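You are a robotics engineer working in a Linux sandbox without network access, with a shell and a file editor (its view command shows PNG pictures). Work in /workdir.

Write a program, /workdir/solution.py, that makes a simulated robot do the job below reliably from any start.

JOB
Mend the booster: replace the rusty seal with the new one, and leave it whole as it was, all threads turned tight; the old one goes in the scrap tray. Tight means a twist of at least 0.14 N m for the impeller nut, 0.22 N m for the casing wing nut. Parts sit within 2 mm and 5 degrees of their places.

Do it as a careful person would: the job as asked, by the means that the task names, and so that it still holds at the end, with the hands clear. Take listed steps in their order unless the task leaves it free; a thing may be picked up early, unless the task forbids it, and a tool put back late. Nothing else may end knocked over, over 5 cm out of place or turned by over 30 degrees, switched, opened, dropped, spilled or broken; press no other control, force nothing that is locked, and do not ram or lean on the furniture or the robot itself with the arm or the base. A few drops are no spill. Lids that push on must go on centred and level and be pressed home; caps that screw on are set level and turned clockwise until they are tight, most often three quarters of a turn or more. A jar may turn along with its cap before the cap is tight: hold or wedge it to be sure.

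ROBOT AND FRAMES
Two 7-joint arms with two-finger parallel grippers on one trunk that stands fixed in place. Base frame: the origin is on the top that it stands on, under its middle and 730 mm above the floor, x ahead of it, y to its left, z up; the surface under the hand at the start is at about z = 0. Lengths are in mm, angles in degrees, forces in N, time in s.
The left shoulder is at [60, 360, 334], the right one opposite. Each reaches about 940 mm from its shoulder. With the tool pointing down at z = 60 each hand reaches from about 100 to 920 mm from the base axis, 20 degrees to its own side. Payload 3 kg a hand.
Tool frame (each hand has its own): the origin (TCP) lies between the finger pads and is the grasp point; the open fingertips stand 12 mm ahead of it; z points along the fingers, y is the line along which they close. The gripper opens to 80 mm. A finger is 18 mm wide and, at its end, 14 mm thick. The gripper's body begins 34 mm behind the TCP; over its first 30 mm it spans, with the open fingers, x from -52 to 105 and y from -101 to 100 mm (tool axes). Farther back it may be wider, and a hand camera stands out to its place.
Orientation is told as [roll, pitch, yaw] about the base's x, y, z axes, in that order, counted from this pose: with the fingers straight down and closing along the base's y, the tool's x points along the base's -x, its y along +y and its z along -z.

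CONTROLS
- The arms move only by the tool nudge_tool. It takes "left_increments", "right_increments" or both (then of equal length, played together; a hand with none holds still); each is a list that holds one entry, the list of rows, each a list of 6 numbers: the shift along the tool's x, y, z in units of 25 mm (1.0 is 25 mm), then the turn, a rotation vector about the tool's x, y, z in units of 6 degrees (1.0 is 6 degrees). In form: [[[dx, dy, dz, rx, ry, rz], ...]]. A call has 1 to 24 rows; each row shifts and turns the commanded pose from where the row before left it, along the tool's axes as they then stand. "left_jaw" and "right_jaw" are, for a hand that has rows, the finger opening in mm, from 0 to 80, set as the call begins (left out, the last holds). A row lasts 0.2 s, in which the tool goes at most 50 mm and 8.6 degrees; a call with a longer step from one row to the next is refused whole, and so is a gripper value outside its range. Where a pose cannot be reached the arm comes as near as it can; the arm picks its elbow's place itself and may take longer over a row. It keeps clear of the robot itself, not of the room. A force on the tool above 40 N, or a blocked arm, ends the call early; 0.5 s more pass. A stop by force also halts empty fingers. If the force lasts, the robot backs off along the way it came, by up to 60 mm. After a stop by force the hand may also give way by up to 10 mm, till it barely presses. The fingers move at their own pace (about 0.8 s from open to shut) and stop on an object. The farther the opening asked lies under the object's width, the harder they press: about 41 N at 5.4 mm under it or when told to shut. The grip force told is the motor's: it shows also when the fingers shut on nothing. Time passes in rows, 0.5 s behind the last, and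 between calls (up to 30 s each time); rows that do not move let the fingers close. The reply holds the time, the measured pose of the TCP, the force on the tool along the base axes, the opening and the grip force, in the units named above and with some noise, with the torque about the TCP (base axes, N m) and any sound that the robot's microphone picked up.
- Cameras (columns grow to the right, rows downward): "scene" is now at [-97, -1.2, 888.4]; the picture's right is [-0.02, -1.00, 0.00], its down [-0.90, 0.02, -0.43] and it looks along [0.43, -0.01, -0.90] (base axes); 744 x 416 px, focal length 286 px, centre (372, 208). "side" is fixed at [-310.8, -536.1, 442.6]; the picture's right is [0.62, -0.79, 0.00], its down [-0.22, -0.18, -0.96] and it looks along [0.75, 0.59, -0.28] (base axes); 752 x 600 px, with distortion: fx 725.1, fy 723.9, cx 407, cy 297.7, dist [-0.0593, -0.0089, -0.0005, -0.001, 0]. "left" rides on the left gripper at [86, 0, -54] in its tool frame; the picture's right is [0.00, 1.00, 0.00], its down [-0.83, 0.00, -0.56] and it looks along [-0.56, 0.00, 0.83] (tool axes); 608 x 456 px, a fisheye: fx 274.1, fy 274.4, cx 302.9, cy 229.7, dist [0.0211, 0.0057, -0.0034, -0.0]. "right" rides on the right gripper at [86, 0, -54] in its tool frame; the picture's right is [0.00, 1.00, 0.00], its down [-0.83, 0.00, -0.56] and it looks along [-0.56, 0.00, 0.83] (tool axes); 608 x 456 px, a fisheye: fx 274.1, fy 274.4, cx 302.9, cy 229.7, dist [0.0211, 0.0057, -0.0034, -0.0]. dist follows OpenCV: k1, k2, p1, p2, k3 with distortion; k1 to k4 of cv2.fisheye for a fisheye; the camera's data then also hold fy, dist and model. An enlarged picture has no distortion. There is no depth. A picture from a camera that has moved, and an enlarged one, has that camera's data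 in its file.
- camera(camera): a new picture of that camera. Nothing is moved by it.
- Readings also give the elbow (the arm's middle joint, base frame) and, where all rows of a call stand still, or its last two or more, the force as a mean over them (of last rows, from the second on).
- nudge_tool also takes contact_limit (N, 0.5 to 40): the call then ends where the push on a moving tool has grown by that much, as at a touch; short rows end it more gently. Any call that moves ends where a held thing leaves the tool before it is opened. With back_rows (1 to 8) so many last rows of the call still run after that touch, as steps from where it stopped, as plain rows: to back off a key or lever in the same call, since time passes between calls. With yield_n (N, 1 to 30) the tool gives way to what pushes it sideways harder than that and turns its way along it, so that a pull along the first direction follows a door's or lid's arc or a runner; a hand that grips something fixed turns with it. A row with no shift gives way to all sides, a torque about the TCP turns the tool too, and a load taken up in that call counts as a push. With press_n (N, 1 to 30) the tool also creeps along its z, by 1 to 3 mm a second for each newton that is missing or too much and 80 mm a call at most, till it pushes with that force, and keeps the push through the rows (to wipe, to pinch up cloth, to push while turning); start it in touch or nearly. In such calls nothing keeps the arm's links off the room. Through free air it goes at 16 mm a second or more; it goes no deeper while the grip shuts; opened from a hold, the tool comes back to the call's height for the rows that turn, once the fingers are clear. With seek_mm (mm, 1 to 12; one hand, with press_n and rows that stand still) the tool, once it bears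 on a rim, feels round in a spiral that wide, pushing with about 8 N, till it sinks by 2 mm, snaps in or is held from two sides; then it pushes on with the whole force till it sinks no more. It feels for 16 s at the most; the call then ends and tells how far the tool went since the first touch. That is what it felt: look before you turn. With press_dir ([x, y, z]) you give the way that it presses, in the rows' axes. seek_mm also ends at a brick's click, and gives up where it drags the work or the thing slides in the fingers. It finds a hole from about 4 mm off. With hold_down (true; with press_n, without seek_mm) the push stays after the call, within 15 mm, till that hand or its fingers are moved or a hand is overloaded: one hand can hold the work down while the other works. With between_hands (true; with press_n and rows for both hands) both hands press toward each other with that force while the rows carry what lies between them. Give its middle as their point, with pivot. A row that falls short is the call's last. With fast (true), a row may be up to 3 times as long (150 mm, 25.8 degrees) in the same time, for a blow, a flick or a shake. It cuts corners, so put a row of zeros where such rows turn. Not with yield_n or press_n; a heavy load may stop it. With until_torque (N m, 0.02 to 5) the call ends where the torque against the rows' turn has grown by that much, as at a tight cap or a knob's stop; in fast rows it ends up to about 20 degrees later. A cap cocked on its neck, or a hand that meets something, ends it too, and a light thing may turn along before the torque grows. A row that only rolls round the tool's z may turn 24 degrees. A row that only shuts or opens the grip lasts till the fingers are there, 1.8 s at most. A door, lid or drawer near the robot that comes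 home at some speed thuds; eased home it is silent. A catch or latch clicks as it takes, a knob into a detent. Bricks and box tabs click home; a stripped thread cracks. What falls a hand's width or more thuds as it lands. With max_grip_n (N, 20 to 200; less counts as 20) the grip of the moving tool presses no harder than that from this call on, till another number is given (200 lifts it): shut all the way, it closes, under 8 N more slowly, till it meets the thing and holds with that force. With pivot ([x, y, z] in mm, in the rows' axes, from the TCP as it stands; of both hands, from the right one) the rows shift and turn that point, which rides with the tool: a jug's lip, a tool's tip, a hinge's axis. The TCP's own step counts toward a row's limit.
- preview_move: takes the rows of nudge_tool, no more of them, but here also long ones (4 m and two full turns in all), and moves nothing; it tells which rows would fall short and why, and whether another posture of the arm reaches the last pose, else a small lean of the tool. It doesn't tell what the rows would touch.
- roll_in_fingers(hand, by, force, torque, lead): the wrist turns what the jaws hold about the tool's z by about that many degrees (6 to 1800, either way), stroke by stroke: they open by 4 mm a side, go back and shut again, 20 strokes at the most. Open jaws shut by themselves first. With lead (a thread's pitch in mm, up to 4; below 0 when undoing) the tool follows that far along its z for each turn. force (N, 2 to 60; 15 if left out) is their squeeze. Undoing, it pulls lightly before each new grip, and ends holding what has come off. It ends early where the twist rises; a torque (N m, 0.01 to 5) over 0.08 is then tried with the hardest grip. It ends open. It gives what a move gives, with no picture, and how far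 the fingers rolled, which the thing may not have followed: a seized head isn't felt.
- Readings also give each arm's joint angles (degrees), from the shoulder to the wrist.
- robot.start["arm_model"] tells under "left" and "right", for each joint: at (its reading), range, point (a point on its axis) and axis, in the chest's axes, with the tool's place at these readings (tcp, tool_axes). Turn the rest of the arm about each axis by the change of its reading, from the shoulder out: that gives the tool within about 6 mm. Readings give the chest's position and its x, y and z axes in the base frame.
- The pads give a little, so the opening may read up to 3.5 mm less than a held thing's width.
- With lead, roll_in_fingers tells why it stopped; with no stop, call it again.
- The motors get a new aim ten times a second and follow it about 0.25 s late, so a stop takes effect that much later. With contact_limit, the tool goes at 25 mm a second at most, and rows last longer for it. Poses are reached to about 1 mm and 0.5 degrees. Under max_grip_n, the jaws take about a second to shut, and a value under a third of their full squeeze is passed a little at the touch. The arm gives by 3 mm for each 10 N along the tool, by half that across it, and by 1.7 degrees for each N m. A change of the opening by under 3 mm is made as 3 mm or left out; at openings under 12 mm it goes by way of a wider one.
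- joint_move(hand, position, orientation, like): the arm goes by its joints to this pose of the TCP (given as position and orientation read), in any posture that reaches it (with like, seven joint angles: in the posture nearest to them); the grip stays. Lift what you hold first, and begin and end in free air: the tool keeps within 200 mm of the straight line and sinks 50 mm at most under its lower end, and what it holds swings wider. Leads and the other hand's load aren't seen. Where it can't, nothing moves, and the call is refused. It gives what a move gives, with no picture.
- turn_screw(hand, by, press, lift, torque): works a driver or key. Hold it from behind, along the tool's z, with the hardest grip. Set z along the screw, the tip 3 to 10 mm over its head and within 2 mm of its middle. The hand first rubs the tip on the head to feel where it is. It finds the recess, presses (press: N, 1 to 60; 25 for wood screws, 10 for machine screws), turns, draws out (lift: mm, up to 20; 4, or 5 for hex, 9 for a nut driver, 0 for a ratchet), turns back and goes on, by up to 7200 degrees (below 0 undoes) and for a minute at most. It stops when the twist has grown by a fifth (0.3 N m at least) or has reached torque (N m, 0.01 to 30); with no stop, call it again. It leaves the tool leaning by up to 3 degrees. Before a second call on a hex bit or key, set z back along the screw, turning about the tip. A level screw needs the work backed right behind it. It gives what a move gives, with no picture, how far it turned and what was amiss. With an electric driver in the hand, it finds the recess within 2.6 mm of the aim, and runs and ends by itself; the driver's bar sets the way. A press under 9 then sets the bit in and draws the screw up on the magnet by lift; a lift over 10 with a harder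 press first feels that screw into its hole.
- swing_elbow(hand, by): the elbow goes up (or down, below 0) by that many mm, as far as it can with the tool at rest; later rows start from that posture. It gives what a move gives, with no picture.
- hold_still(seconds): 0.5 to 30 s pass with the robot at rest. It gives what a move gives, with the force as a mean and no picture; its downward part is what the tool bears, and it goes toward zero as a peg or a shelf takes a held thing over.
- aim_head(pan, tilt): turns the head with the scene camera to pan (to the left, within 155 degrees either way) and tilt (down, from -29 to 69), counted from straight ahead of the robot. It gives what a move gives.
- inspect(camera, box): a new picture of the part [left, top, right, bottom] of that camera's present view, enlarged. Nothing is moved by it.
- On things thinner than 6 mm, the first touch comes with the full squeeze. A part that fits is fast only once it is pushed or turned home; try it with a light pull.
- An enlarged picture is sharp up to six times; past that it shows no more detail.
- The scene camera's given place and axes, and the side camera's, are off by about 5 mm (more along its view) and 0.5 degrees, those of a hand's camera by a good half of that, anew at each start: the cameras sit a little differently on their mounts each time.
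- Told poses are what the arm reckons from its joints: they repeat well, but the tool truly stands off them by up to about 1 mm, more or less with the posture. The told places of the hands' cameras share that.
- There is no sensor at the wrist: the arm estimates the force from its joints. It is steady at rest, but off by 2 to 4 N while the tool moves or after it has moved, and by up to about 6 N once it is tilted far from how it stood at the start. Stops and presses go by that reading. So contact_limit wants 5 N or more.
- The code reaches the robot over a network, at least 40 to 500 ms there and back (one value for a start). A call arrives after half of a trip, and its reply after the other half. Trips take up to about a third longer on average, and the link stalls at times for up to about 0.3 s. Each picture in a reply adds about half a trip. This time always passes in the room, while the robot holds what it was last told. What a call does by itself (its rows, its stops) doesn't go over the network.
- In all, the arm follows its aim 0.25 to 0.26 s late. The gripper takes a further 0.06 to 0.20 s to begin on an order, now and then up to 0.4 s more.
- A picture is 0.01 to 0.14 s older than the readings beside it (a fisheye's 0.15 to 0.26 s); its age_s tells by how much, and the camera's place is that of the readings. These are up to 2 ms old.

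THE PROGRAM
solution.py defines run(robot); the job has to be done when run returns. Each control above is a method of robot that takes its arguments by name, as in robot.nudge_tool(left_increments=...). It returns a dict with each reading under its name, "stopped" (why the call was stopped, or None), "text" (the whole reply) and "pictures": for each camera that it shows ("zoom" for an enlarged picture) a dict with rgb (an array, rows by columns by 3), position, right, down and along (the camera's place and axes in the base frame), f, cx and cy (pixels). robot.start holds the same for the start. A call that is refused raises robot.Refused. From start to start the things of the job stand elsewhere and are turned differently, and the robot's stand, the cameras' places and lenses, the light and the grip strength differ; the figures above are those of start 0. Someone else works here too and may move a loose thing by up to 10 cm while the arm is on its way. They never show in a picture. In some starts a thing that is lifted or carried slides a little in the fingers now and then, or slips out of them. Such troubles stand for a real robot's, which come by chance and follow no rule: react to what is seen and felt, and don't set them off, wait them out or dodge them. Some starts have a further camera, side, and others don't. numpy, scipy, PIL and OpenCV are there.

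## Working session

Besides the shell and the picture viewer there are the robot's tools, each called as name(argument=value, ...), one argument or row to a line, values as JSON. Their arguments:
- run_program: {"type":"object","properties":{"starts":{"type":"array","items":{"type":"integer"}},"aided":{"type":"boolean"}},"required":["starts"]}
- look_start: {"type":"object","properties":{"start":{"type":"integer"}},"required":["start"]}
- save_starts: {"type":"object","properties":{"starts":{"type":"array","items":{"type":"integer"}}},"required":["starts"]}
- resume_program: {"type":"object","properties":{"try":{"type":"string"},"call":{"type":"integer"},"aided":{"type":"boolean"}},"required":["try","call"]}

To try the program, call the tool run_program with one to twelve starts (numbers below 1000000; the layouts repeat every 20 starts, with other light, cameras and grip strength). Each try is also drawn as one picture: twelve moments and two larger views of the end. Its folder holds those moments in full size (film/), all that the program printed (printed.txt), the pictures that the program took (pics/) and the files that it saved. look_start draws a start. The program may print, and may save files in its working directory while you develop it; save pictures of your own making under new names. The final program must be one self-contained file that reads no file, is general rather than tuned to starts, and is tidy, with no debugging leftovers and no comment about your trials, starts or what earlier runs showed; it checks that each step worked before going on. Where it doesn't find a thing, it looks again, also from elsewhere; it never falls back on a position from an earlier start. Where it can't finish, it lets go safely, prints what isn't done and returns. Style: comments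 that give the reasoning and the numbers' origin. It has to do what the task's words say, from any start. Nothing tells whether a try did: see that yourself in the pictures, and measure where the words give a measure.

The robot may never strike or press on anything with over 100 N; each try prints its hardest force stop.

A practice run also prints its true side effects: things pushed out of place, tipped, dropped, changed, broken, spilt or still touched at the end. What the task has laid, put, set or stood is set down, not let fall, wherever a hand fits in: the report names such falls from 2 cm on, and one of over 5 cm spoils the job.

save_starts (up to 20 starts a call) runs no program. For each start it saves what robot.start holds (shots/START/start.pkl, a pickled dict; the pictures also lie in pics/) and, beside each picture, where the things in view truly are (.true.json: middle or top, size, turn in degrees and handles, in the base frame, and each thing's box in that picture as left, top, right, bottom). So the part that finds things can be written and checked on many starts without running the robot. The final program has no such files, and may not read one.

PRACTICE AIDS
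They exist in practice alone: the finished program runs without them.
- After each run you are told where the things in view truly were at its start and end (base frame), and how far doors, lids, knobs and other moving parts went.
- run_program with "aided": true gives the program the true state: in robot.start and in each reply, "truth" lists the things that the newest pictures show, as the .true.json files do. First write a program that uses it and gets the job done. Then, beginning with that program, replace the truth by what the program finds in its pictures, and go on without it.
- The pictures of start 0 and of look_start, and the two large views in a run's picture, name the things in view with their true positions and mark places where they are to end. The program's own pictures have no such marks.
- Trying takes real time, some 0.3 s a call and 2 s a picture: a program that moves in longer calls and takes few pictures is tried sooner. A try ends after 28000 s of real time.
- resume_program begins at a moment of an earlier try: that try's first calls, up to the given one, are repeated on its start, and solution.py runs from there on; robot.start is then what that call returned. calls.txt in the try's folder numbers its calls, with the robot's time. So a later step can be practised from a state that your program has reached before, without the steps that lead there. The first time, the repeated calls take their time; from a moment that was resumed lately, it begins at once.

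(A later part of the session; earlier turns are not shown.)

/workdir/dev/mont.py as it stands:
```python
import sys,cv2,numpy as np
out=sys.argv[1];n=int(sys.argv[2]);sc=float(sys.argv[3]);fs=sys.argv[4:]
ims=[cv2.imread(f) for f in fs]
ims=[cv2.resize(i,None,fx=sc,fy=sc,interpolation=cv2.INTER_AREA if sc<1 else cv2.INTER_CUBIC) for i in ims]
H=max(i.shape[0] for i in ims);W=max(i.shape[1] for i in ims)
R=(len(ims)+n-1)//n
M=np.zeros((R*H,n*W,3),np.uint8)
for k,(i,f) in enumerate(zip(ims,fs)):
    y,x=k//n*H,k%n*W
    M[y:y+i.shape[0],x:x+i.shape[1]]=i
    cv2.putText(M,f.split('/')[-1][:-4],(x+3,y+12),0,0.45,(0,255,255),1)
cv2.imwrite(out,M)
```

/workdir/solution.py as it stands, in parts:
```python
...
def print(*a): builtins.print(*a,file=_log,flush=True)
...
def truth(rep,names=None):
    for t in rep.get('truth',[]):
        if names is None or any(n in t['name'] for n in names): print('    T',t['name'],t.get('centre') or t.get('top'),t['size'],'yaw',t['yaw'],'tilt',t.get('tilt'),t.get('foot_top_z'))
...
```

View /tmp/m2.png

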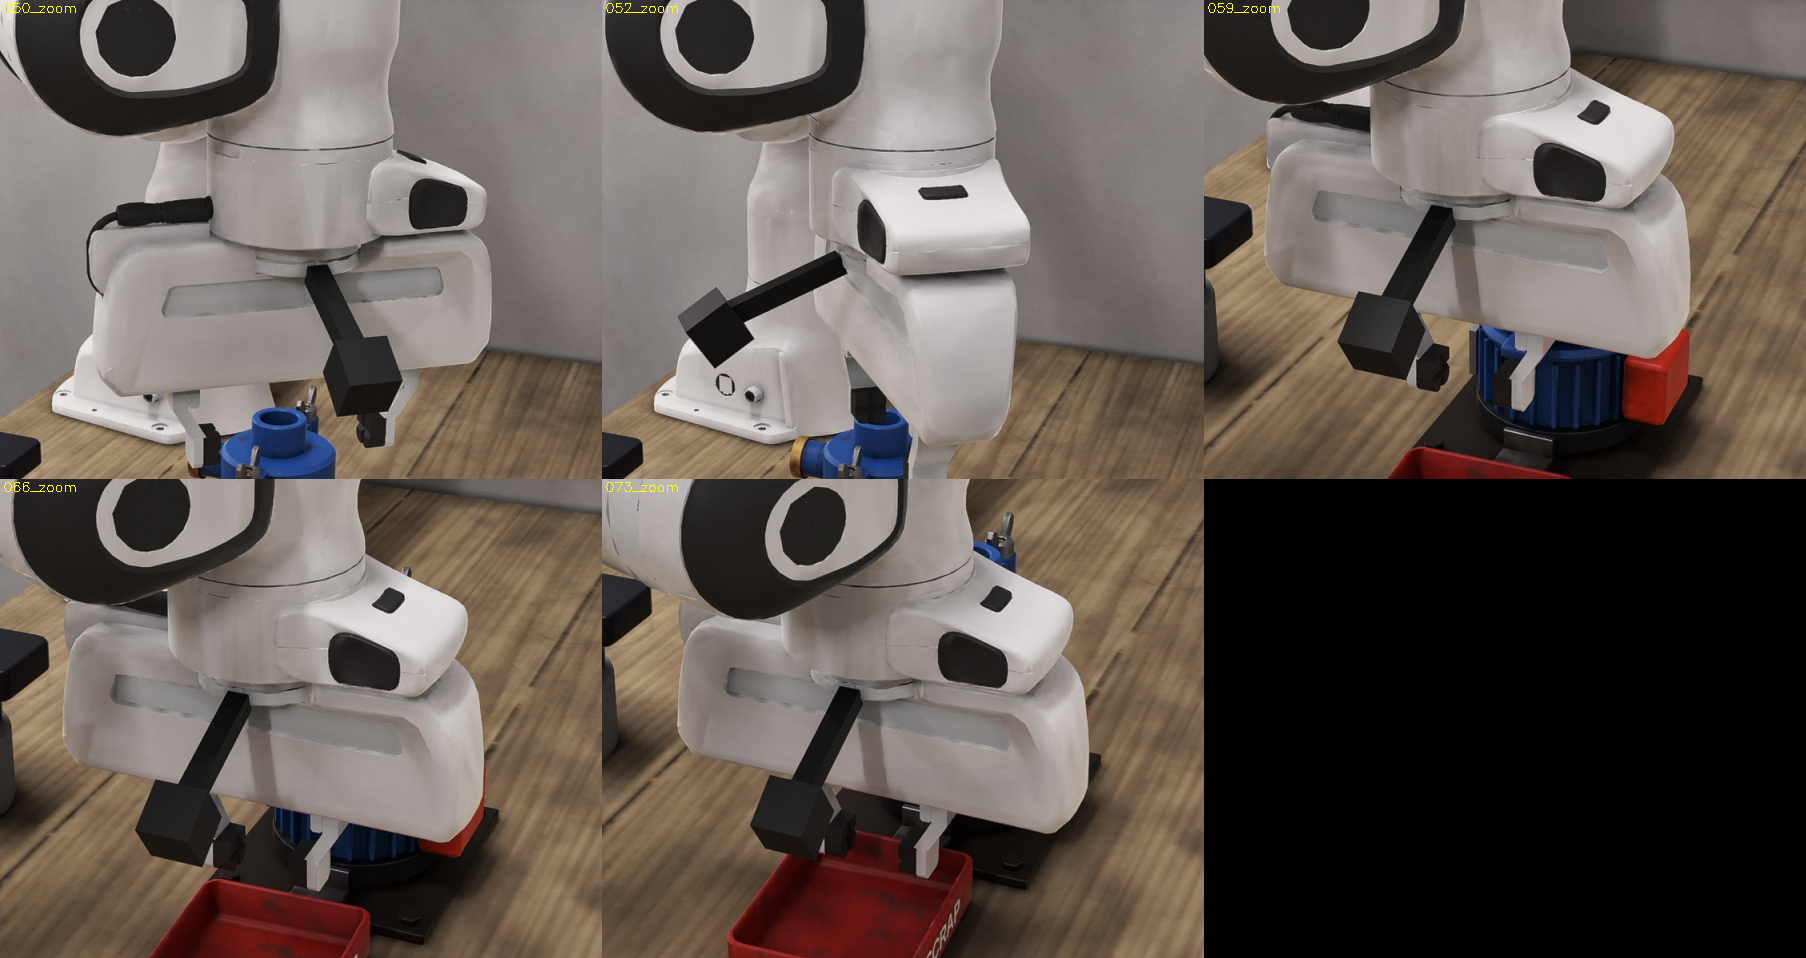

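```bash
mkdir -p /workdir/src; cd /workdir
cat > src/10_head.py <<'E'
"""Replace the rusty shaft seal of the booster pump.

Lengths are in mm, angles in degrees, forces in N, all in the base frame unless
said otherwise. A hand pose is [x, y, z, yaw, lean].
"""
import math

import cv2
import numpy as np
from scipy.optimize import least_squares
from scipy.spatial.transform import Rotation


class Trouble(Exception):
    """A step can't be finished."""


def spin(degrees):
    """Rotation about the vertical."""
    c, s = math.cos(math.radians(degrees)), math.sin(math.radians(degrees))
    return np.array([[c, -s, 0.0], [s, c, 0.0], [0.0, 0.0, 1.0]])


def wrap(degrees, period=360.0):
    """The equivalent angle that lies nearest to zero."""
    return (degrees + period / 2) % period - period / 2


def gap(a, b):
    """Distance seen from above."""
    return math.hypot(a[0] - b[0], a[1] - b[1])


E
cat > src/20_arm.py <<'E'
# ------------------------------------------------------------------ the arms

DOWN = np.diag([-1.0, 1.0, -1.0])  # tool axes at roll = pitch = yaw = 0
FINGERTIP = 12.4  # the fingertips' lead over the TCP


def tool_axes(yaw, lean=0.0):
    """Tool axes as columns. A positive lean moves the wrist toward the camera's side."""
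    return spin(yaw) @ DOWN @ Rotation.from_euler('y', -lean, degrees=True).as_matrix()


def pose(point, z, yaw, lean=0.0):
    return np.array([point[0], point[1], z, yaw, lean], float)


class Arm:
    """One arm. Rows are relative to a commanded pose that can't be read, so it is tracked in `aim`."""

    def __init__(self, robot, side):
        self.robot, self.side = robot, side
        self.shoulder = np.array(robot.start['arm_model'][side]['point'][0][:2])
        self.aim = np.zeros(5)
        self.read(robot.start)
        self.rebase()

    def read(self, reply):
        self.position = np.array(reply[self.side + '_position'], float)
        angles = reply[self.side + '_orientation']
        self.axes = Rotation.from_euler('xyz', angles, degrees=True).as_matrix() @ DOWN
        self.force = np.array(reply[self.side + '_ft_force'], float)
        self.moment = np.array(reply[self.side + '_moment'], float)
        self.opening = reply[self.side + '_opening']
        self.joints = reply[self.side + '_joint angles']
        self.elbow = np.array(reply[self.side + '_elbow'], float)
        self.stop = reply['stopped'] or ''

    def rebase(self):
        """Take the measured pose for the commanded one: true in free air and after a stop."""
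        closing = self.axes[:, 1]
        yaw = math.degrees(math.atan2(-closing[0], closing[1]))
        yaw = self.aim[3] + wrap(yaw - self.aim[3])  # yaw counts on past 180, as the wrist does
        lean = -math.degrees(math.asin(self.axes[2, 0]))
        self.aim = np.array([*self.position, yaw, lean])
        self.aim_axes = self.axes

    def rows_to(self, targets, step):
        """Rows through the poses, at most `step` mm and 8 degrees each (the limit is 8.6)."""
        rows, start, axes, place = [], self.aim, self.aim_axes, self.aim[:3]
        for target in targets:
            change = target - start
            count = max(1, math.ceil(np.linalg.norm(change[:3]) / step),
                        math.ceil(np.linalg.norm(change[3:]) / 7.5))
            for i in range(1, count + 1):
                there = start + change * i / count
                turned = tool_axes(*there[3:])
                turn = Rotation.from_matrix(axes.T @ turned).as_rotvec(degrees=True)
                rows.append([*(axes.T @ (there[:3] - place) / 25), *(turn / 6)])
                axes, place = turned, there[:3]
            start = target
        return rows

    def play(self, rows, jaw=None, **options):
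        """Send rows, 24 to a call. False if they were cut short."""
        if jaw is not None:
            options[self.side + '_jaw'] = float(np.clip(jaw, 0, 80))
        for i in range(0, len(rows), 24):
            options[self.side + '_increments'] = [np.array(rows[i:i + 24], float).tolist()]
            reply = self.robot.nudge_tool(**options)
            self.read(reply)
            if 'out of reach' in reply['text'] and not self.stop:
                self.stop = 'out of reach'
            if self.stop:
                return False
        return True

    def go(self, *targets, step=40.0, rest=0, jaw=None, **options):
        """Move through the poses and stand for `rest` rows. False if stopped on the way."""
        arrived = self.play(self.rows_to(targets, step) + [[0] * 6] * rest, jaw, **options)
        if arrived:
            self.aim, self.aim_axes = targets[-1].copy(), tool_axes(*targets[-1][3:])
        else:
            self.rebase()
        return arrived

    def raised(self, rise):
        return self.aim + [0, 0, rise, 0, 0]

    def jaws(self, opening):
        if not self.play([[0] * 6], opening):
            self.rebase()

    def can_reach(self, *targets):
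        rows = self.rows_to(targets, 45.0)
        if len(rows) > 24:  # the preview takes longer rows, but no more of them
            rows = self.rows_to(targets, 45.0)
        reply = self.robot.preview_move(**{self.side + '_increments': [np.array(rows, float).tolist()]})
        return 'every row is in reach' in reply['text']


E
cat > dev/devtools.py <<'E'


# ---- development only
import builtins, json, pickle
_log = open('log.txt', 'w')
def log(*a):
    builtins.print(*[np.round(x, 2) if isinstance(x, (np.ndarray, float)) else x for x in a], file=_log, flush=True)
np.set_printoptions(suppress=True, linewidth=200)
def extra(rep):
    return ' | '.join(l for l in rep['text'].split('\n') if not l.startswith(('time_s','left_','right_','chest ','head pan','left joints','right joints','stops so far','stopped in','hardest press')))
class Spy:
    def __init__(s, robot):
        s.r = robot; s.start = robot.start; s.Refused = robot.Refused; s.n = 0; s.truth = {}; s.note(robot.start); s.pics = []
    def note(s, rep):
        seen = {}
        for t in rep.get('truth', []) or []: seen.setdefault(t['name'], []).append(t)
        s.truth.update(seen); s.seen = seen
    def __getattr__(s, name):
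        def call(**kw):
            s.n += 1
            rep = getattr(s.r, name)(**kw)
            if rep.get('pictures'):
                s.note(rep)
                log('  #%d %s %s' % (s.n, name, kw.get('camera')))
                s.pics.append({'n': s.n, 'tag': getattr(Spy, 'tag', ''), 'truth': rep.get('truth'), 'cam': kw.get('camera'), 'box': kw.get('box'),
                               'read': {k: v for k, v in rep.items() if k.startswith(('left_', 'right_'))},
                               'pic': [{k: (np.asarray(v).tolist() if k != 'model' else v) for k, v in p.items() if k != 'rgb'} for p in rep['pictures'].values()][0]})
                json.dump(s.pics, open('pics.json', 'w'))
            elif name == 'preview_move':
                log('  #%d preview' % s.n, rep['text'][:300].replace('\n', ' | '))
            else:
                h = 'left' if 'left_increments' in kw or kw.get('hand') == 'left' else 'right'
                o = {k: v for k, v in kw.items() if 'incr' not in k}
                log('  #%d t%.0f' % (s.n, rep['time_s']), name[:5], h[0], len(kw.get(h + '_increments', [[]])[0]), ' '.join('%s=%s' % (k.replace(h + '_', ''), v) for k, v in o.items()), rep[h + '_position'], rep[h + '_orientation'], 'F', rep[h + '_ft_force'], 'Mz', rep[h + '_moment'][2], 'op', rep[h + '_opening'], 'q7', rep[h + '_joint angles'][6], (rep['stopped'] or '')[:130], extra(rep)[:250])
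            return rep
        return call
E
cat > dev/t10.py <<'E'

def fish(c,P):
    d=np.asarray(P,float)-c['position'];x,y,z=d@c['right'],d@c['down'],d@c['along']
    if c.get('model')=='fisheye':
        r=np.hypot(x,y);th=np.arctan2(r,z);k=c['dist'];td=th*(1+k[0]*th**2+k[1]*th**4+k[2]*th**6+k[3]*th**8)
        return np.array([c['cx']+c['f']*td*x/r,c['cy']+c['fy']*td*y/r]).T
    return np.array([c['cx']+c['f']*x/z,c['cy']+c.get('fy',c['f'])*y/z]).T
def run(robot):
    robot=Spy(robot)
    A=Arm(robot,'right');L=Arm(robot,'left')
    T=robot.truth
    c=T['blue booster casing'][0]['centre'];C=np.array([c[0]+11.3,c[1]]);S=np.array(T['new seal'][0]['centre'][:2])
    c0=robot.start['pictures']['right'];ax0=A.axes.copy();p0=A.position.copy()
    def cam():
        M=A.axes@ax0.T
        c=dict(c0);c['position']=A.position+M@(np.array(c0['position'])-p0)
        for k in('right','down','along'):c[k]=M@np.array(c0[k])
        return c
    def zoom(P,rad,tag):
        Spy.tag=tag
        c=cam();u,v=fish(c,P);h=c['f']*rad/np.linalg.norm(np.array(P)-c['position']);H,W=c['rgb'].shape[:2]
        robot.inspect(camera='right',box=[float(max(0,u-h)),float(max(0,v-h)),float(min(W,u+h)),float(min(H,v+h))])
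    L.go(pose([480,440],540,0))
    robot.aim_head(pan=0,tilt=64)
    Spy.tag='scene';sc=robot.camera(camera='scene')['pictures']['scene']
    u,v=fish(sc,[300,30,0]);robot.inspect(camera='scene',box=[float(u-140),float(v-78),float(u+140),float(v+78)])
    A.go(pose(A.aim,360,0),pose(C,330,45),pose(C,260,90),rest=1,jaw=80)
    Spy.tag='high';robot.camera(camera='right')
    zoom([*C,135],90,'cal0')
    for i,(d,z,yaw) in enumerate([((0,0),178,90),((0,0),178,0),((0,0),178,180),((0,55),190,90),((-45,-15),215,90),((45,-15),215,90)]):
        A.rebase();A.go(pose(C+d,z,yaw),rest=1);zoom([*C,137],85,'cal%d'%(i+1))
    A.rebase();A.go(pose(C,215,90))
    for z in (205,195,188,181,174):
        A.rebase();A.go(pose(C,z,90),step=5,rest=1);log('err',A.position-[*C,z])
    A.go(pose(C,300,90))
    # which seal grasps are in reach?
    d=S-C
    hover=pose(S,300,135)
    ok=A.go(hover,rest=1);log('hover',ok,A.aim)
    zoom([*S,16],110,'sealhigh')
    for yaw in (45,90,135,180,225,270):
        for lean in (0,25):
            t=pose(S,19,yaw,lean);up=pose(S,300,yaw,lean)
            rows=[]
            keep=A.aim.copy(),A.aim_axes.copy()
            for tt in [A.aim+(up-A.aim)*k/8 for k in range(1,9)]+[up+(t-up)*k/14 for k in range(1,15)]:
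                R=tool_axes(*tt[3:]);rows.append([*(A.aim_axes.T@(tt[:3]-A.aim[:3])/25),*(Rotation.from_matrix(A.aim_axes.T@R).as_rotvec(degrees=True)/6)]);A.aim,A.aim_axes=tt,R
            A.aim,A.aim_axes=keep
            log('yaw',yaw,'lean',lean);robot.preview_move(right_increments=[np.array(rows).tolist()])
    A.go(pose(C,330,90))
E
cat src/10_head.py src/20_arm.py dev/devtools.py dev/t10.py > solution.py
```

```text
(no output)
```

run_program(
  starts=[0,4,7,11,12,15,16,18,14,3],
  aided=true,
)

```text
start 0: the program ran to its end; ended at 53 s after 42 calls; force stops 0; side effects: none; picture: runs/010_start0/film.png
truly, at the start (base frame, mm): new seal middle [329.0, 146.0, 8.0], turned -34.0 degrees; blue booster casing middle [294.0, 40.0, 116.0], turned -90.0 degrees; casing wing nut middle [305.0, 98.0, 137.0], turned -90.0 degrees; casing wing nut middle [305.0, -18.0, 137.0], turned -90.0 degrees; scrap tray top [281.0, -105.0, 4.0], turned 35.0 degrees; booster pump leaflet middle [537.0, 45.0, 133.0], turned -99.0 degrees
truly, at the end (base frame, mm): new seal middle [329.0, 146.0, 8.0], turned -34.0 degrees; closed pump impeller middle [305.0, 40.0, 113.0], turned -90.0 degrees; blue booster casing middle [294.0, 40.0, 116.0], turned -90.0 degrees; impeller nut middle [305.0, 40.0, 125.0], turned -90.0 degrees; casing wing nut middle [305.0, 98.0, 137.0], turned -90.0 degrees; casing wing nut middle [305.0, -18.0, 137.0], turned -90.0 degrees; scrap tray top [281.0, -105.0, 4.0], turned 35.0 degrees; booster pump leaflet middle [537.0, 45.0, 133.0], turned -99.0 degrees; scrap tray middle [281.0, -105.0, 13.0], turned 35.0 degrees

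start 4: the program ran to its end; ended at 44 s after 42 calls; force stops 0; side effects: none; picture: runs/010_start4/film.png
truly, at the start (base frame, mm): new seal middle [143.0, 265.0, 8.0], turned 28.0 degrees; blue booster casing middle [293.0, 40.0, 116.0], turned -90.0 degrees; casing wing nut middle [305.0, 98.0, 137.0], turned -90.0 degrees; casing wing nut middle [305.0, -18.0, 137.0], turned -90.0 degrees; scrap tray top [285.0, -160.0, 4.0], turned -90.0 degrees; booster pump leaflet middle [545.0, 5.0, 133.0], turned -95.0 degrees
truly, at the end (base frame, mm): new seal middle [143.0, 265.0, 8.0], turned 28.0 degrees; blue booster casing middle [293.0, 40.0, 116.0], turned -90.0 degrees; impeller nut middle [305.0, 40.0, 125.0], turned -90.0 degrees; casing wing nut middle [305.0, 98.0, 137.0], turned -90.0 degrees; casing wing nut middle [305.0, -18.0, 137.0], turned -90.0 degrees; scrap tray top [285.0, -160.0, 4.0], turned -90.0 degrees; booster pump leaflet middle [545.0, 5.0, 133.0], turned -95.0 degrees; scrap tray middle [285.0, -160.0, 13.0], turned -90.0 degrees

start 7: the program ran to its end; ended at 43 s after 42 calls; force stops 0; side effects: none; picture: runs/010_start7/film.png
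truly, at the start (base frame, mm): new seal middle [116.0, 212.0, 8.0], turned -98.0 degrees; blue booster casing middle [194.0, 90.0, 116.0], turned -90.0 degrees; impeller nut middle [205.0, 90.0, 125.0], turned -90.0 degrees; casing wing nut middle [205.0, 148.0, 137.0], turned -90.0 degrees; casing wing nut middle [205.0, 32.0, 137.0], turned -90.0 degrees; scrap tray top [208.0, -55.0, 4.0], turned -126.0 degrees; booster pump leaflet middle [483.0, -28.0, 133.0], turned -93.0 degrees
truly, at the end (base frame, mm): new seal middle [116.0, 212.0, 8.0], turned -98.0 degrees; closed pump impeller middle [205.0, 90.0, 113.0], turned -90.0 degrees; blue booster casing middle [194.0, 90.0, 116.0], turned -90.0 degrees; impeller nut middle [205.0, 90.0, 125.0], turned -90.0 degrees; casing wing nut middle [205.0, 148.0, 137.0], turned -90.0 degrees; casing wing nut middle [205.0, 32.0, 137.0], turned -90.0 degrees; scrap tray top [208.0, -55.0, 4.0], turned -126.0 degrees; scrap tray middle [208.0, -55.0, 13.0], turned -126.0 degrees; booster pump leaflet middle [483.0, -28.0, 133.0], turned -93.0 degrees

start 11: the program ran to its end; ended at 45 s after 42 calls; force stops 0; side effects: none; picture: runs/010_start11/film.png
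truly, at the start (base frame, mm): new seal middle [138.0, -4.0, 8.0], turned 173.0 degrees; blue booster casing middle [293.0, 40.0, 116.0], turned -90.0 degrees; casing wing nut middle [305.0, 98.0, 137.0], turned -90.0 degrees; casing wing nut middle [305.0, -18.0, 137.0], turned -90.0 degrees; scrap tray top [256.0, -85.0, 4.0], turned -173.0 degrees; booster pump leaflet middle [503.0, -89.0, 133.0], turned -92.0 degrees
truly, at the end (base frame, mm): new seal middle [138.0, -4.0, 8.0], turned 173.0 degrees; closed pump impeller middle [305.0, 40.0, 113.0], turned -90.0 degrees; blue booster casing middle [293.0, 40.0, 116.0], turned -90.0 degrees; impeller nut middle [305.0, 40.0, 125.0], turned -90.0 degrees; casing wing nut middle [305.0, 98.0, 137.0], turned -90.0 degrees; casing wing nut middle [305.0, -18.0, 137.0], turned -90.0 degrees; scrap tray top [256.0, -85.0, 4.0], turned -173.0 degrees; booster pump leaflet middle [503.0, -89.0, 133.0], turned -92.0 degrees; scrap tray middle [256.0, -85.0, 13.0], turned -173.0 degrees

start 12: the program ran to its end; ended at 41 s after 42 calls; force stops 0; side effects: none; picture: runs/010_start12/film.png
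truly, at the start (base frame, mm): new seal middle [105.0, 128.0, 8.0], turned -45.0 degrees; blue booster casing middle [244.0, 90.0, 116.0], turned -90.0 degrees; casing wing nut middle [255.0, 148.0, 137.0], turned -90.0 degrees; casing wing nut middle [255.0, 32.0, 137.0], turned -90.0 degrees; scrap tray top [238.0, -51.0, 4.0], turned 12.0 degrees; booster pump leaflet middle [465.0, -4.0, 133.0], turned -84.0 degrees
truly, at the end (base frame, mm): new seal middle [105.0, 128.0, 8.0], turned -45.0 degrees; blue booster casing middle [244.0, 90.0, 116.0], turned -90.0 degrees; impeller nut middle [255.0, 90.0, 125.0], turned -90.0 degrees; casing wing nut middle [255.0, 148.0, 137.0], turned -90.0 degrees; casing wing nut middle [255.0, 32.0, 137.0], turned -90.0 degrees; scrap tray top [238.0, -51.0, 4.0], turned 12.0 degrees; booster pump leaflet middle [465.0, -4.0, 133.0], turned -84.0 degrees; scrap tray middle [238.0, -51.0, 13.0], turned 12.0 degrees

start 15: the program ran to its end; ended at 45 s after 42 calls; force stops 0; side effects: none; picture: runs/010_start15/film.png
truly, at the start (base frame, mm): new seal middle [82.0, 62.0, 8.0], turned 88.0 degrees; blue booster casing middle [293.0, 40.0, 116.0], turned -90.0 degrees; impeller nut middle [305.0, 40.0, 125.0], turned -90.0 degrees; casing wing nut middle [305.0, 98.0, 137.0], turned -90.0 degrees; casing wing nut middle [305.0, -18.0, 137.0], turned -90.0 degrees; scrap tray top [271.0, -99.0, 4.0], turned -144.0 degrees; booster pump leaflet middle [488.0, 70.0, 133.0], turned -92.0 degrees; scrap tray middle [271.0, -99.0, 13.0], turned -144.0 degrees
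truly, at the end (base frame, mm): new seal middle [82.0, 62.0, 8.0], turned 88.0 degrees; blue booster casing middle [293.0, 40.0, 116.0], turned -90.0 degrees; impeller nut middle [305.0, 40.0, 125.0], turned -90.0 degrees; casing wing nut middle [305.0, 98.0, 137.0], turned -90.0 degrees; casing wing nut middle [305.0, -18.0, 137.0], turned -90.0 degrees; scrap tray top [271.0, -99.0, 4.0], turned -144.0 degrees; booster pump leaflet middle [488.0, 70.0, 133.0], turned -92.0 degrees; scrap tray middle [271.0, -99.0, 13.0], turned -144.0 degrees

start 16: the program ran to its end; ended at 48 s after 42 calls; force stops 0; side effects: none; picture: runs/010_start16/film.png
truly, at the start (base frame, mm): new seal middle [313.0, 282.0, 8.0], turned 51.0 degrees; blue booster casing middle [294.0, 140.0, 116.0], turned -90.0 degrees; impeller nut middle [305.0, 140.0, 125.0], turned -90.0 degrees; casing wing nut middle [305.0, 198.0, 137.0], turned -90.0 degrees; casing wing nut middle [305.0, 82.0, 137.0], turned -90.0 degrees; scrap tray top [273.0, 2.0, 4.0], turned -11.0 degrees; booster pump leaflet middle [552.0, 156.0, 133.0], turned -75.0 degrees
truly, at the end (base frame, mm): new seal middle [313.0, 282.0, 8.0], turned 51.0 degrees; closed pump impeller middle [305.0, 140.0, 113.0], turned -90.0 degrees; blue booster casing middle [294.0, 140.0, 116.0], turned -90.0 degrees; impeller nut middle [305.0, 140.0, 125.0], turned -90.0 degrees; casing wing nut middle [305.0, 198.0, 137.0], turned -90.0 degrees; casing wing nut middle [305.0, 82.0, 137.0], turned -90.0 degrees; scrap tray top [273.0, 2.0, 4.0], turned -11.0 degrees; booster pump leaflet middle [552.0, 156.0, 133.0], turned -75.0 degrees; scrap tray middle [273.0, 2.0, 13.0], turned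 -11.0 degrees

start 18: the program ran to its end; ended at 51 s after 42 calls; force stops 0; side effects: none; picture: runs/010_start18/film.png
truly, at the start (base frame, mm): new seal middle [103.0, 55.0, 8.0], turned 4.0 degrees; blue booster casing middle [243.0, -10.0, 116.0], turned -90.0 degrees; casing wing nut middle [255.0, 48.0, 137.0], turned -90.0 degrees; casing wing nut middle [255.0, -68.0, 137.0], turned -90.0 degrees; scrap tray top [235.0, -210.0, 4.0], turned -90.0 degrees; booster pump leaflet middle [538.0, -27.0, 133.0], turned -82.0 degrees
truly, at the end (base frame, mm): new seal middle [103.0, 55.0, 8.0], turned 4.0 degrees; closed pump impeller middle [255.0, -10.0, 113.0], turned -90.0 degrees; blue booster casing middle [243.0, -10.0, 116.0], turned -90.0 degrees; impeller nut middle [255.0, -10.0, 125.0], turned -90.0 degrees; casing wing nut middle [255.0, 48.0, 137.0], turned -90.0 degrees; casing wing nut middle [255.0, -68.0, 137.0], turned -90.0 degrees; scrap tray top [235.0, -210.0, 4.0], turned -90.0 degrees; booster pump leaflet middle [538.0, -27.0, 133.0], turned -82.0 degrees; scrap tray middle [235.0, -210.0, 13.0], turned -90.0 degrees

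start 14: the program ran to its end; ended at 53 s after 42 calls; force stops 0; side effects: none; picture: runs/010_start14/film.png
truly, at the start (base frame, mm): new seal middle [428.0, 175.0, 8.0], turned -164.0 degrees; blue booster casing middle [293.0, 90.0, 116.0], turned -90.0 degrees; impeller nut middle [305.0, 90.0, 125.0], turned -90.0 degrees; casing wing nut middle [305.0, 148.0, 137.0], turned -90.0 degrees; casing wing nut middle [305.0, 32.0, 137.0], turned -90.0 degrees; scrap tray top [324.0, -66.0, 4.0], turned -126.0 degrees; booster pump leaflet middle [596.0, 168.0, 133.0], turned -97.0 degrees; scrap tray middle [324.0, -66.0, 13.0], turned -126.0 degrees
truly, at the end (base frame, mm): new seal middle [428.0, 175.0, 8.0], turned -164.0 degrees; blue booster casing middle [293.0, 90.0, 116.0], turned -90.0 degrees; impeller nut middle [305.0, 90.0, 125.0], turned -90.0 degrees; casing wing nut middle [305.0, 148.0, 137.0], turned -90.0 degrees; casing wing nut middle [305.0, 32.0, 137.0], turned -90.0 degrees; scrap tray top [324.0, -66.0, 4.0], turned -126.0 degrees; scrap tray middle [324.0, -66.0, 13.0], turned -126.0 degrees; booster pump leaflet middle [596.0, 168.0, 133.0], turned -97.0 degrees

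start 3: the program ran to its end; ended at 49 s after 42 calls; force stops 0; side effects: none; picture: runs/010_start3/film.png
truly, at the start (base frame, mm): new seal middle [279.0, 171.0, 8.0], turned 50.0 degrees; closed pump impeller middle [255.0, -10.0, 113.0], turned -90.0 degrees; blue booster casing middle [243.0, -10.0, 116.0], turned -90.0 degrees; impeller nut middle [255.0, -10.0, 125.0], turned -90.0 degrees; casing wing nut middle [255.0, 48.0, 137.0], turned -90.0 degrees; casing wing nut middle [255.0, -68.0, 137.0], turned -90.0 degrees; scrap tray top [235.0, -210.0, 4.0], turned -90.0 degrees; booster pump leaflet middle [495.0, 82.0, 133.0], turned -110.0 degrees
truly, at the end (base frame, mm): new seal middle [279.0, 171.0, 8.0], turned 50.0 degrees; closed pump impeller middle [255.0, -10.0, 113.0], turned -90.0 degrees; blue booster casing middle [243.0, -10.0, 116.0], turned -90.0 degrees; impeller nut middle [255.0, -10.0, 125.0], turned -90.0 degrees; casing wing nut middle [255.0, 48.0, 137.0], turned -90.0 degrees; casing wing nut middle [255.0, -68.0, 137.0], turned -90.0 degrees; scrap tray top [235.0, -210.0, 4.0], turned -90.0 degrees; booster pump leaflet middle [495.0, 82.0, 133.0], turned -110.0 degrees; scrap tray middle [235.0, -210.0, 13.0], turned -90.0 degrees
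```

```bash
cd /workdir; for s in 0 4 7 11 12 15 16 18 14 3; do echo "== $s"; grep -h "^err" runs/010_start$s/log.txt | tr -d '\n' | sed 's/err//g'; echo; grep -h "^hover\|out of reach" runs/010_start$s/log.txt | cut -c1-260; grep -h -A1 "^yaw" runs/010_start$s/log.txt | grep -v "^--" | paste - - | grep -v "every row is in reach" | cut -c1-220 | head -4;  grep -c "every row" runs/010_start$s/log.txt; done; python3 dev/mont.py /tmp/m2.png 4 0.8 runs/010_start0/pics/*{zoom,right}.png
```

```text
== 0
 [0.  0.4 0.2] [0.2 0.  0.3] [ 0.2 -0.3 -0.5] [ 0.1 -0.1  0.3] [0.1 0.  0.1]
hover True [329. 146. 300. 135.   0.]
12
== 4
 [-0.3  0.1 -0.5] [0.9 0.  0.7] [-0.2  0.4 -0.6] [-0.5 -0.8 -0.1] [-0.4  0.4  0.7]
  #28 t40 nudge r 8  [172.0, 224.4, 298.9] [-0.2, 0.4, 126.9] F [-0.4, 0.0, -1.1] Mz -0.14 op 80.0 q7 -43.3  right hand out of reach, approached as far as the arm can: row 6 (row 6: the arm would meet the other arm; short by 11.0 mm and 2.0 degrees)
hover False [172.  224.4 298.9 126.9  -0.4]
yaw 45 lean 0	  #30 preview right hand would fall short: row 2, 3, 4, 5, 6, 7, 8, 9, 10, 11, 12, 13, 14, 15, 16, 17, 18, 19, 20, 21, 22 (row 2: the arm would meet the other arm; short by 5.0 mm and 9.0 degrees; no clear 
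yaw 45 lean 25	  #31 preview right hand would fall short: row 2, 3, 4, 5, 6, 7, 8, 9, 10, 11, 12, 13, 14, 15, 16, 17, 18, 19, 20, 21, 22 (row 2: the arm would meet the other arm; short by 4.0 mm and 7.0 degrees; no clear
yaw 90 lean 0	  #32 preview right hand would fall short: row 1, 2, 3, 4, 5, 6, 7, 8 (row 1: the arm would meet the other arm; short by 5.0 mm and 4.0 degrees; no clear posture reaches the last pose from here)
yaw 90 lean 25	  #33 preview right hand would fall short: row 1, 2, 3, 4, 5, 6, 7, 8 (row 1: the arm would meet the other arm; short by 3.0 mm and 3.0 degrees; no clear posture reaches the last pose from here)
0
== 7
 [ 0.7 -0.2  0.6] [0.1 0.4 0.3] [ 0.3  0.8 -0.2] [-0.3 -0.6  0.1] [-0.1 -0.2 -0.1]
  #28 t39 nudge r 7  [134.2, 186.7, 299.8] [0.0, 0.1, 125.7] F [-0.2, -0.5, -2.1] Mz -0.07 op 80.0 q7 -42.5  right hand out of reach, approached as far as the arm can: row 5 (row 5: the arm would meet the other arm; short by 6.0 mm and 2.0 degrees)
hover False [134.2 186.7 299.8 125.7  -0.1]
yaw 45 lean 0	  #30 preview right hand would fall short: row 1, 2, 3, 4, 5, 6, 7, 8, 9, 10, 11, 12, 13, 14, 15, 16, 17, 18, 19, 20, 21, 22 (row 1: the arm would meet the other arm; short by 4.0 mm and 10.0 degrees; no cl
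yaw 45 lean 25	  #31 preview right hand would fall short: row 1, 2, 3, 4, 5, 6, 7, 8, 9, 10, 11, 12, 13, 14, 15, 16, 17, 18, 19, 20, 21, 22 (row 1: the arm would meet the other arm; short by 4.0 mm and 10.0 degrees; no c
yaw 90 lean 0	  #32 preview right hand would fall short: row 1, 2, 3, 4, 5, 6, 7, 8 (row 1: the arm would meet the other arm; short by 4.0 mm and 4.0 degrees; no clear posture reaches the last pose from here; it does wit
yaw 90 lean 25	  #33 preview right hand would fall short: row 1, 2, 3, 4, 5, 6, 7, 8 (row 1: the arm would meet the other arm; short by 4.0 mm and 5.0 degrees; another posture of the arm reaches the last pose)
0
== 11
 [ 0.6 -0.2  0.1] [-0.3  0.1  0.1] [-0.4  0.2  0. ] [0.1 0.5 0. ] [ 0.  -0.2 -0.7]
hover True [138.  -4. 300. 135.   0.]
yaw 270 lean 25	  #41 preview right hand would fall short: row 22 (row 22: the arm would meet the robot's body; short by 5.0 mm and 0.0 degrees; no clear posture reaches the last pose from here; it does with the tool tur
11
== 12
 [ 0.9  0.6 -0.2] [-0.5 -0.3 -0.1] [ 0.7 -0.1 -0.1] [-0.4  0.3  0.3] [-0.6  0.4 -0.4]
hover True [105. 128. 300. 135.   0.]
yaw 45 lean 25	  #31 preview right hand would fall short: row 21, 22 (row 21: the arm would meet the robot's body; short by 5.0 mm and 0.0 degrees; no clear posture reaches the last pose from here; it does with the tool 
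yaw 90 lean 25	  #33 preview right hand would fall short: row 14, 15, 16, 17, 18, 19, 20, 21, 22 (row 14: the arm would meet the robot's body; short by 20.0 mm and 0.0 degrees; another posture of the arm reaches the last
yaw 180 lean 0	  #36 preview right hand would fall short: row 6, 7, 8, 9, 10, 11, 12, 13, 14, 15, 16, 17, 18, 19, 20, 21, 22 (row 6: the arm would meet the other arm; short by 0.0 mm and 6.0 degrees; another posture of t
yaw 180 lean 25	  #37 preview right hand would fall short: row 8 (row 8: the arm would meet the other arm; short by 0.0 mm and 5.0 degrees; another posture of the arm reaches the last pose)
4
== 15
 [-0.4 -0.2 -0.7] [ 1.  -0.1  0.2] [-0.4 -0.1  0.1] [-0.5  0.9  0.1] [ 0.3 -0.6 -0.2]
hover True [ 82.  62. 300. 135.   0.]
yaw 45 lean 0	  #30 preview right hand would fall short: row 16, 17, 18, 19, 20, 21, 22 (row 16: the arm would meet the robot's body; short by 10.0 mm and 0.0 degrees; no clear posture reaches the last pose from here; it
yaw 45 lean 25	  #31 preview right hand would fall short: row 14, 15, 16, 17, 18, 19, 20, 21, 22 (row 14: the arm would meet the robot's body; short by 16.0 mm and 0.0 degrees; no clear posture reaches the last pose from
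yaw 90 lean 0	  #32 preview right hand would fall short: row 16, 17, 18, 19, 20, 21, 22 (row 16: the arm would meet the robot's body; short by 10.0 mm and 0.0 degrees; no clear posture reaches the last pose from here; it
yaw 90 lean 25	  #33 preview right hand would fall short: row 15, 16, 17, 18, 19, 20, 21, 22 (row 15: the arm would meet the robot's body; short by 6.0 mm and 0.0 degrees; no clear posture reaches the last pose from here
3
== 16
 [ 0.5 -0.1  0.3] [ 0.3 -0.1 -0.5] [0.7 0.  0.5] [-0.9  0.   0. ] [ 0.2 -0.1  0.3]
hover True [313. 282. 300. 135.   0.]
12
== 18
 [0.5 0.7 0.1] [0.  0.3 0. ] [-0.1 -0.1  0.3] [-0.1 -0.5  0.1] [-0.2  1.1 -0.1]
hover True [103.  55. 300. 135.   0.]
yaw 45 lean 0	  #30 preview right hand would fall short: row 21, 22 (row 21: the arm would meet the robot's body; short by 8.0 mm and 0.0 degrees; no clear posture reaches the last pose from here; it does with the tool t
yaw 45 lean 25	  #31 preview right hand would fall short: row 19, 20, 21, 22 (row 19: the arm would meet the robot's body; short by 23.0 mm and 0.0 degrees; no clear posture reaches the last pose from here; it does with 
yaw 90 lean 25	  #33 preview right hand would fall short: row 19, 20, 21, 22 (row 19: the arm would meet the robot's body; short by 9.0 mm and 0.0 degrees; no clear posture reaches the last pose from here; it does with t
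yaw 135 lean 0	  #34 preview right hand would fall short: row 21, 22 (row 21: the arm would meet the robot's body; short by 20.0 mm and 0.0 degrees; no clear posture reaches the last pose from here; it does with the tool
8
== 14
 [ 0.1 -0.2 -0.5] [0.  0.3 0.1] [0.1 0.  0.1] [0.5 0.  0.2] [-0.1 -0.1 -0.2]
hover True [428. 175. 300. 135.   0.]
12
== 3
 [ 0.4  0.1 -0.1] [ 0.3 -0.4 -0.3] [ 0.3  0.1 -0.2] [-0.2 -0.1  0.4] [-0.2  0.  -0.4]
hover True [279. 171. 300. 135.   0.]
12
```

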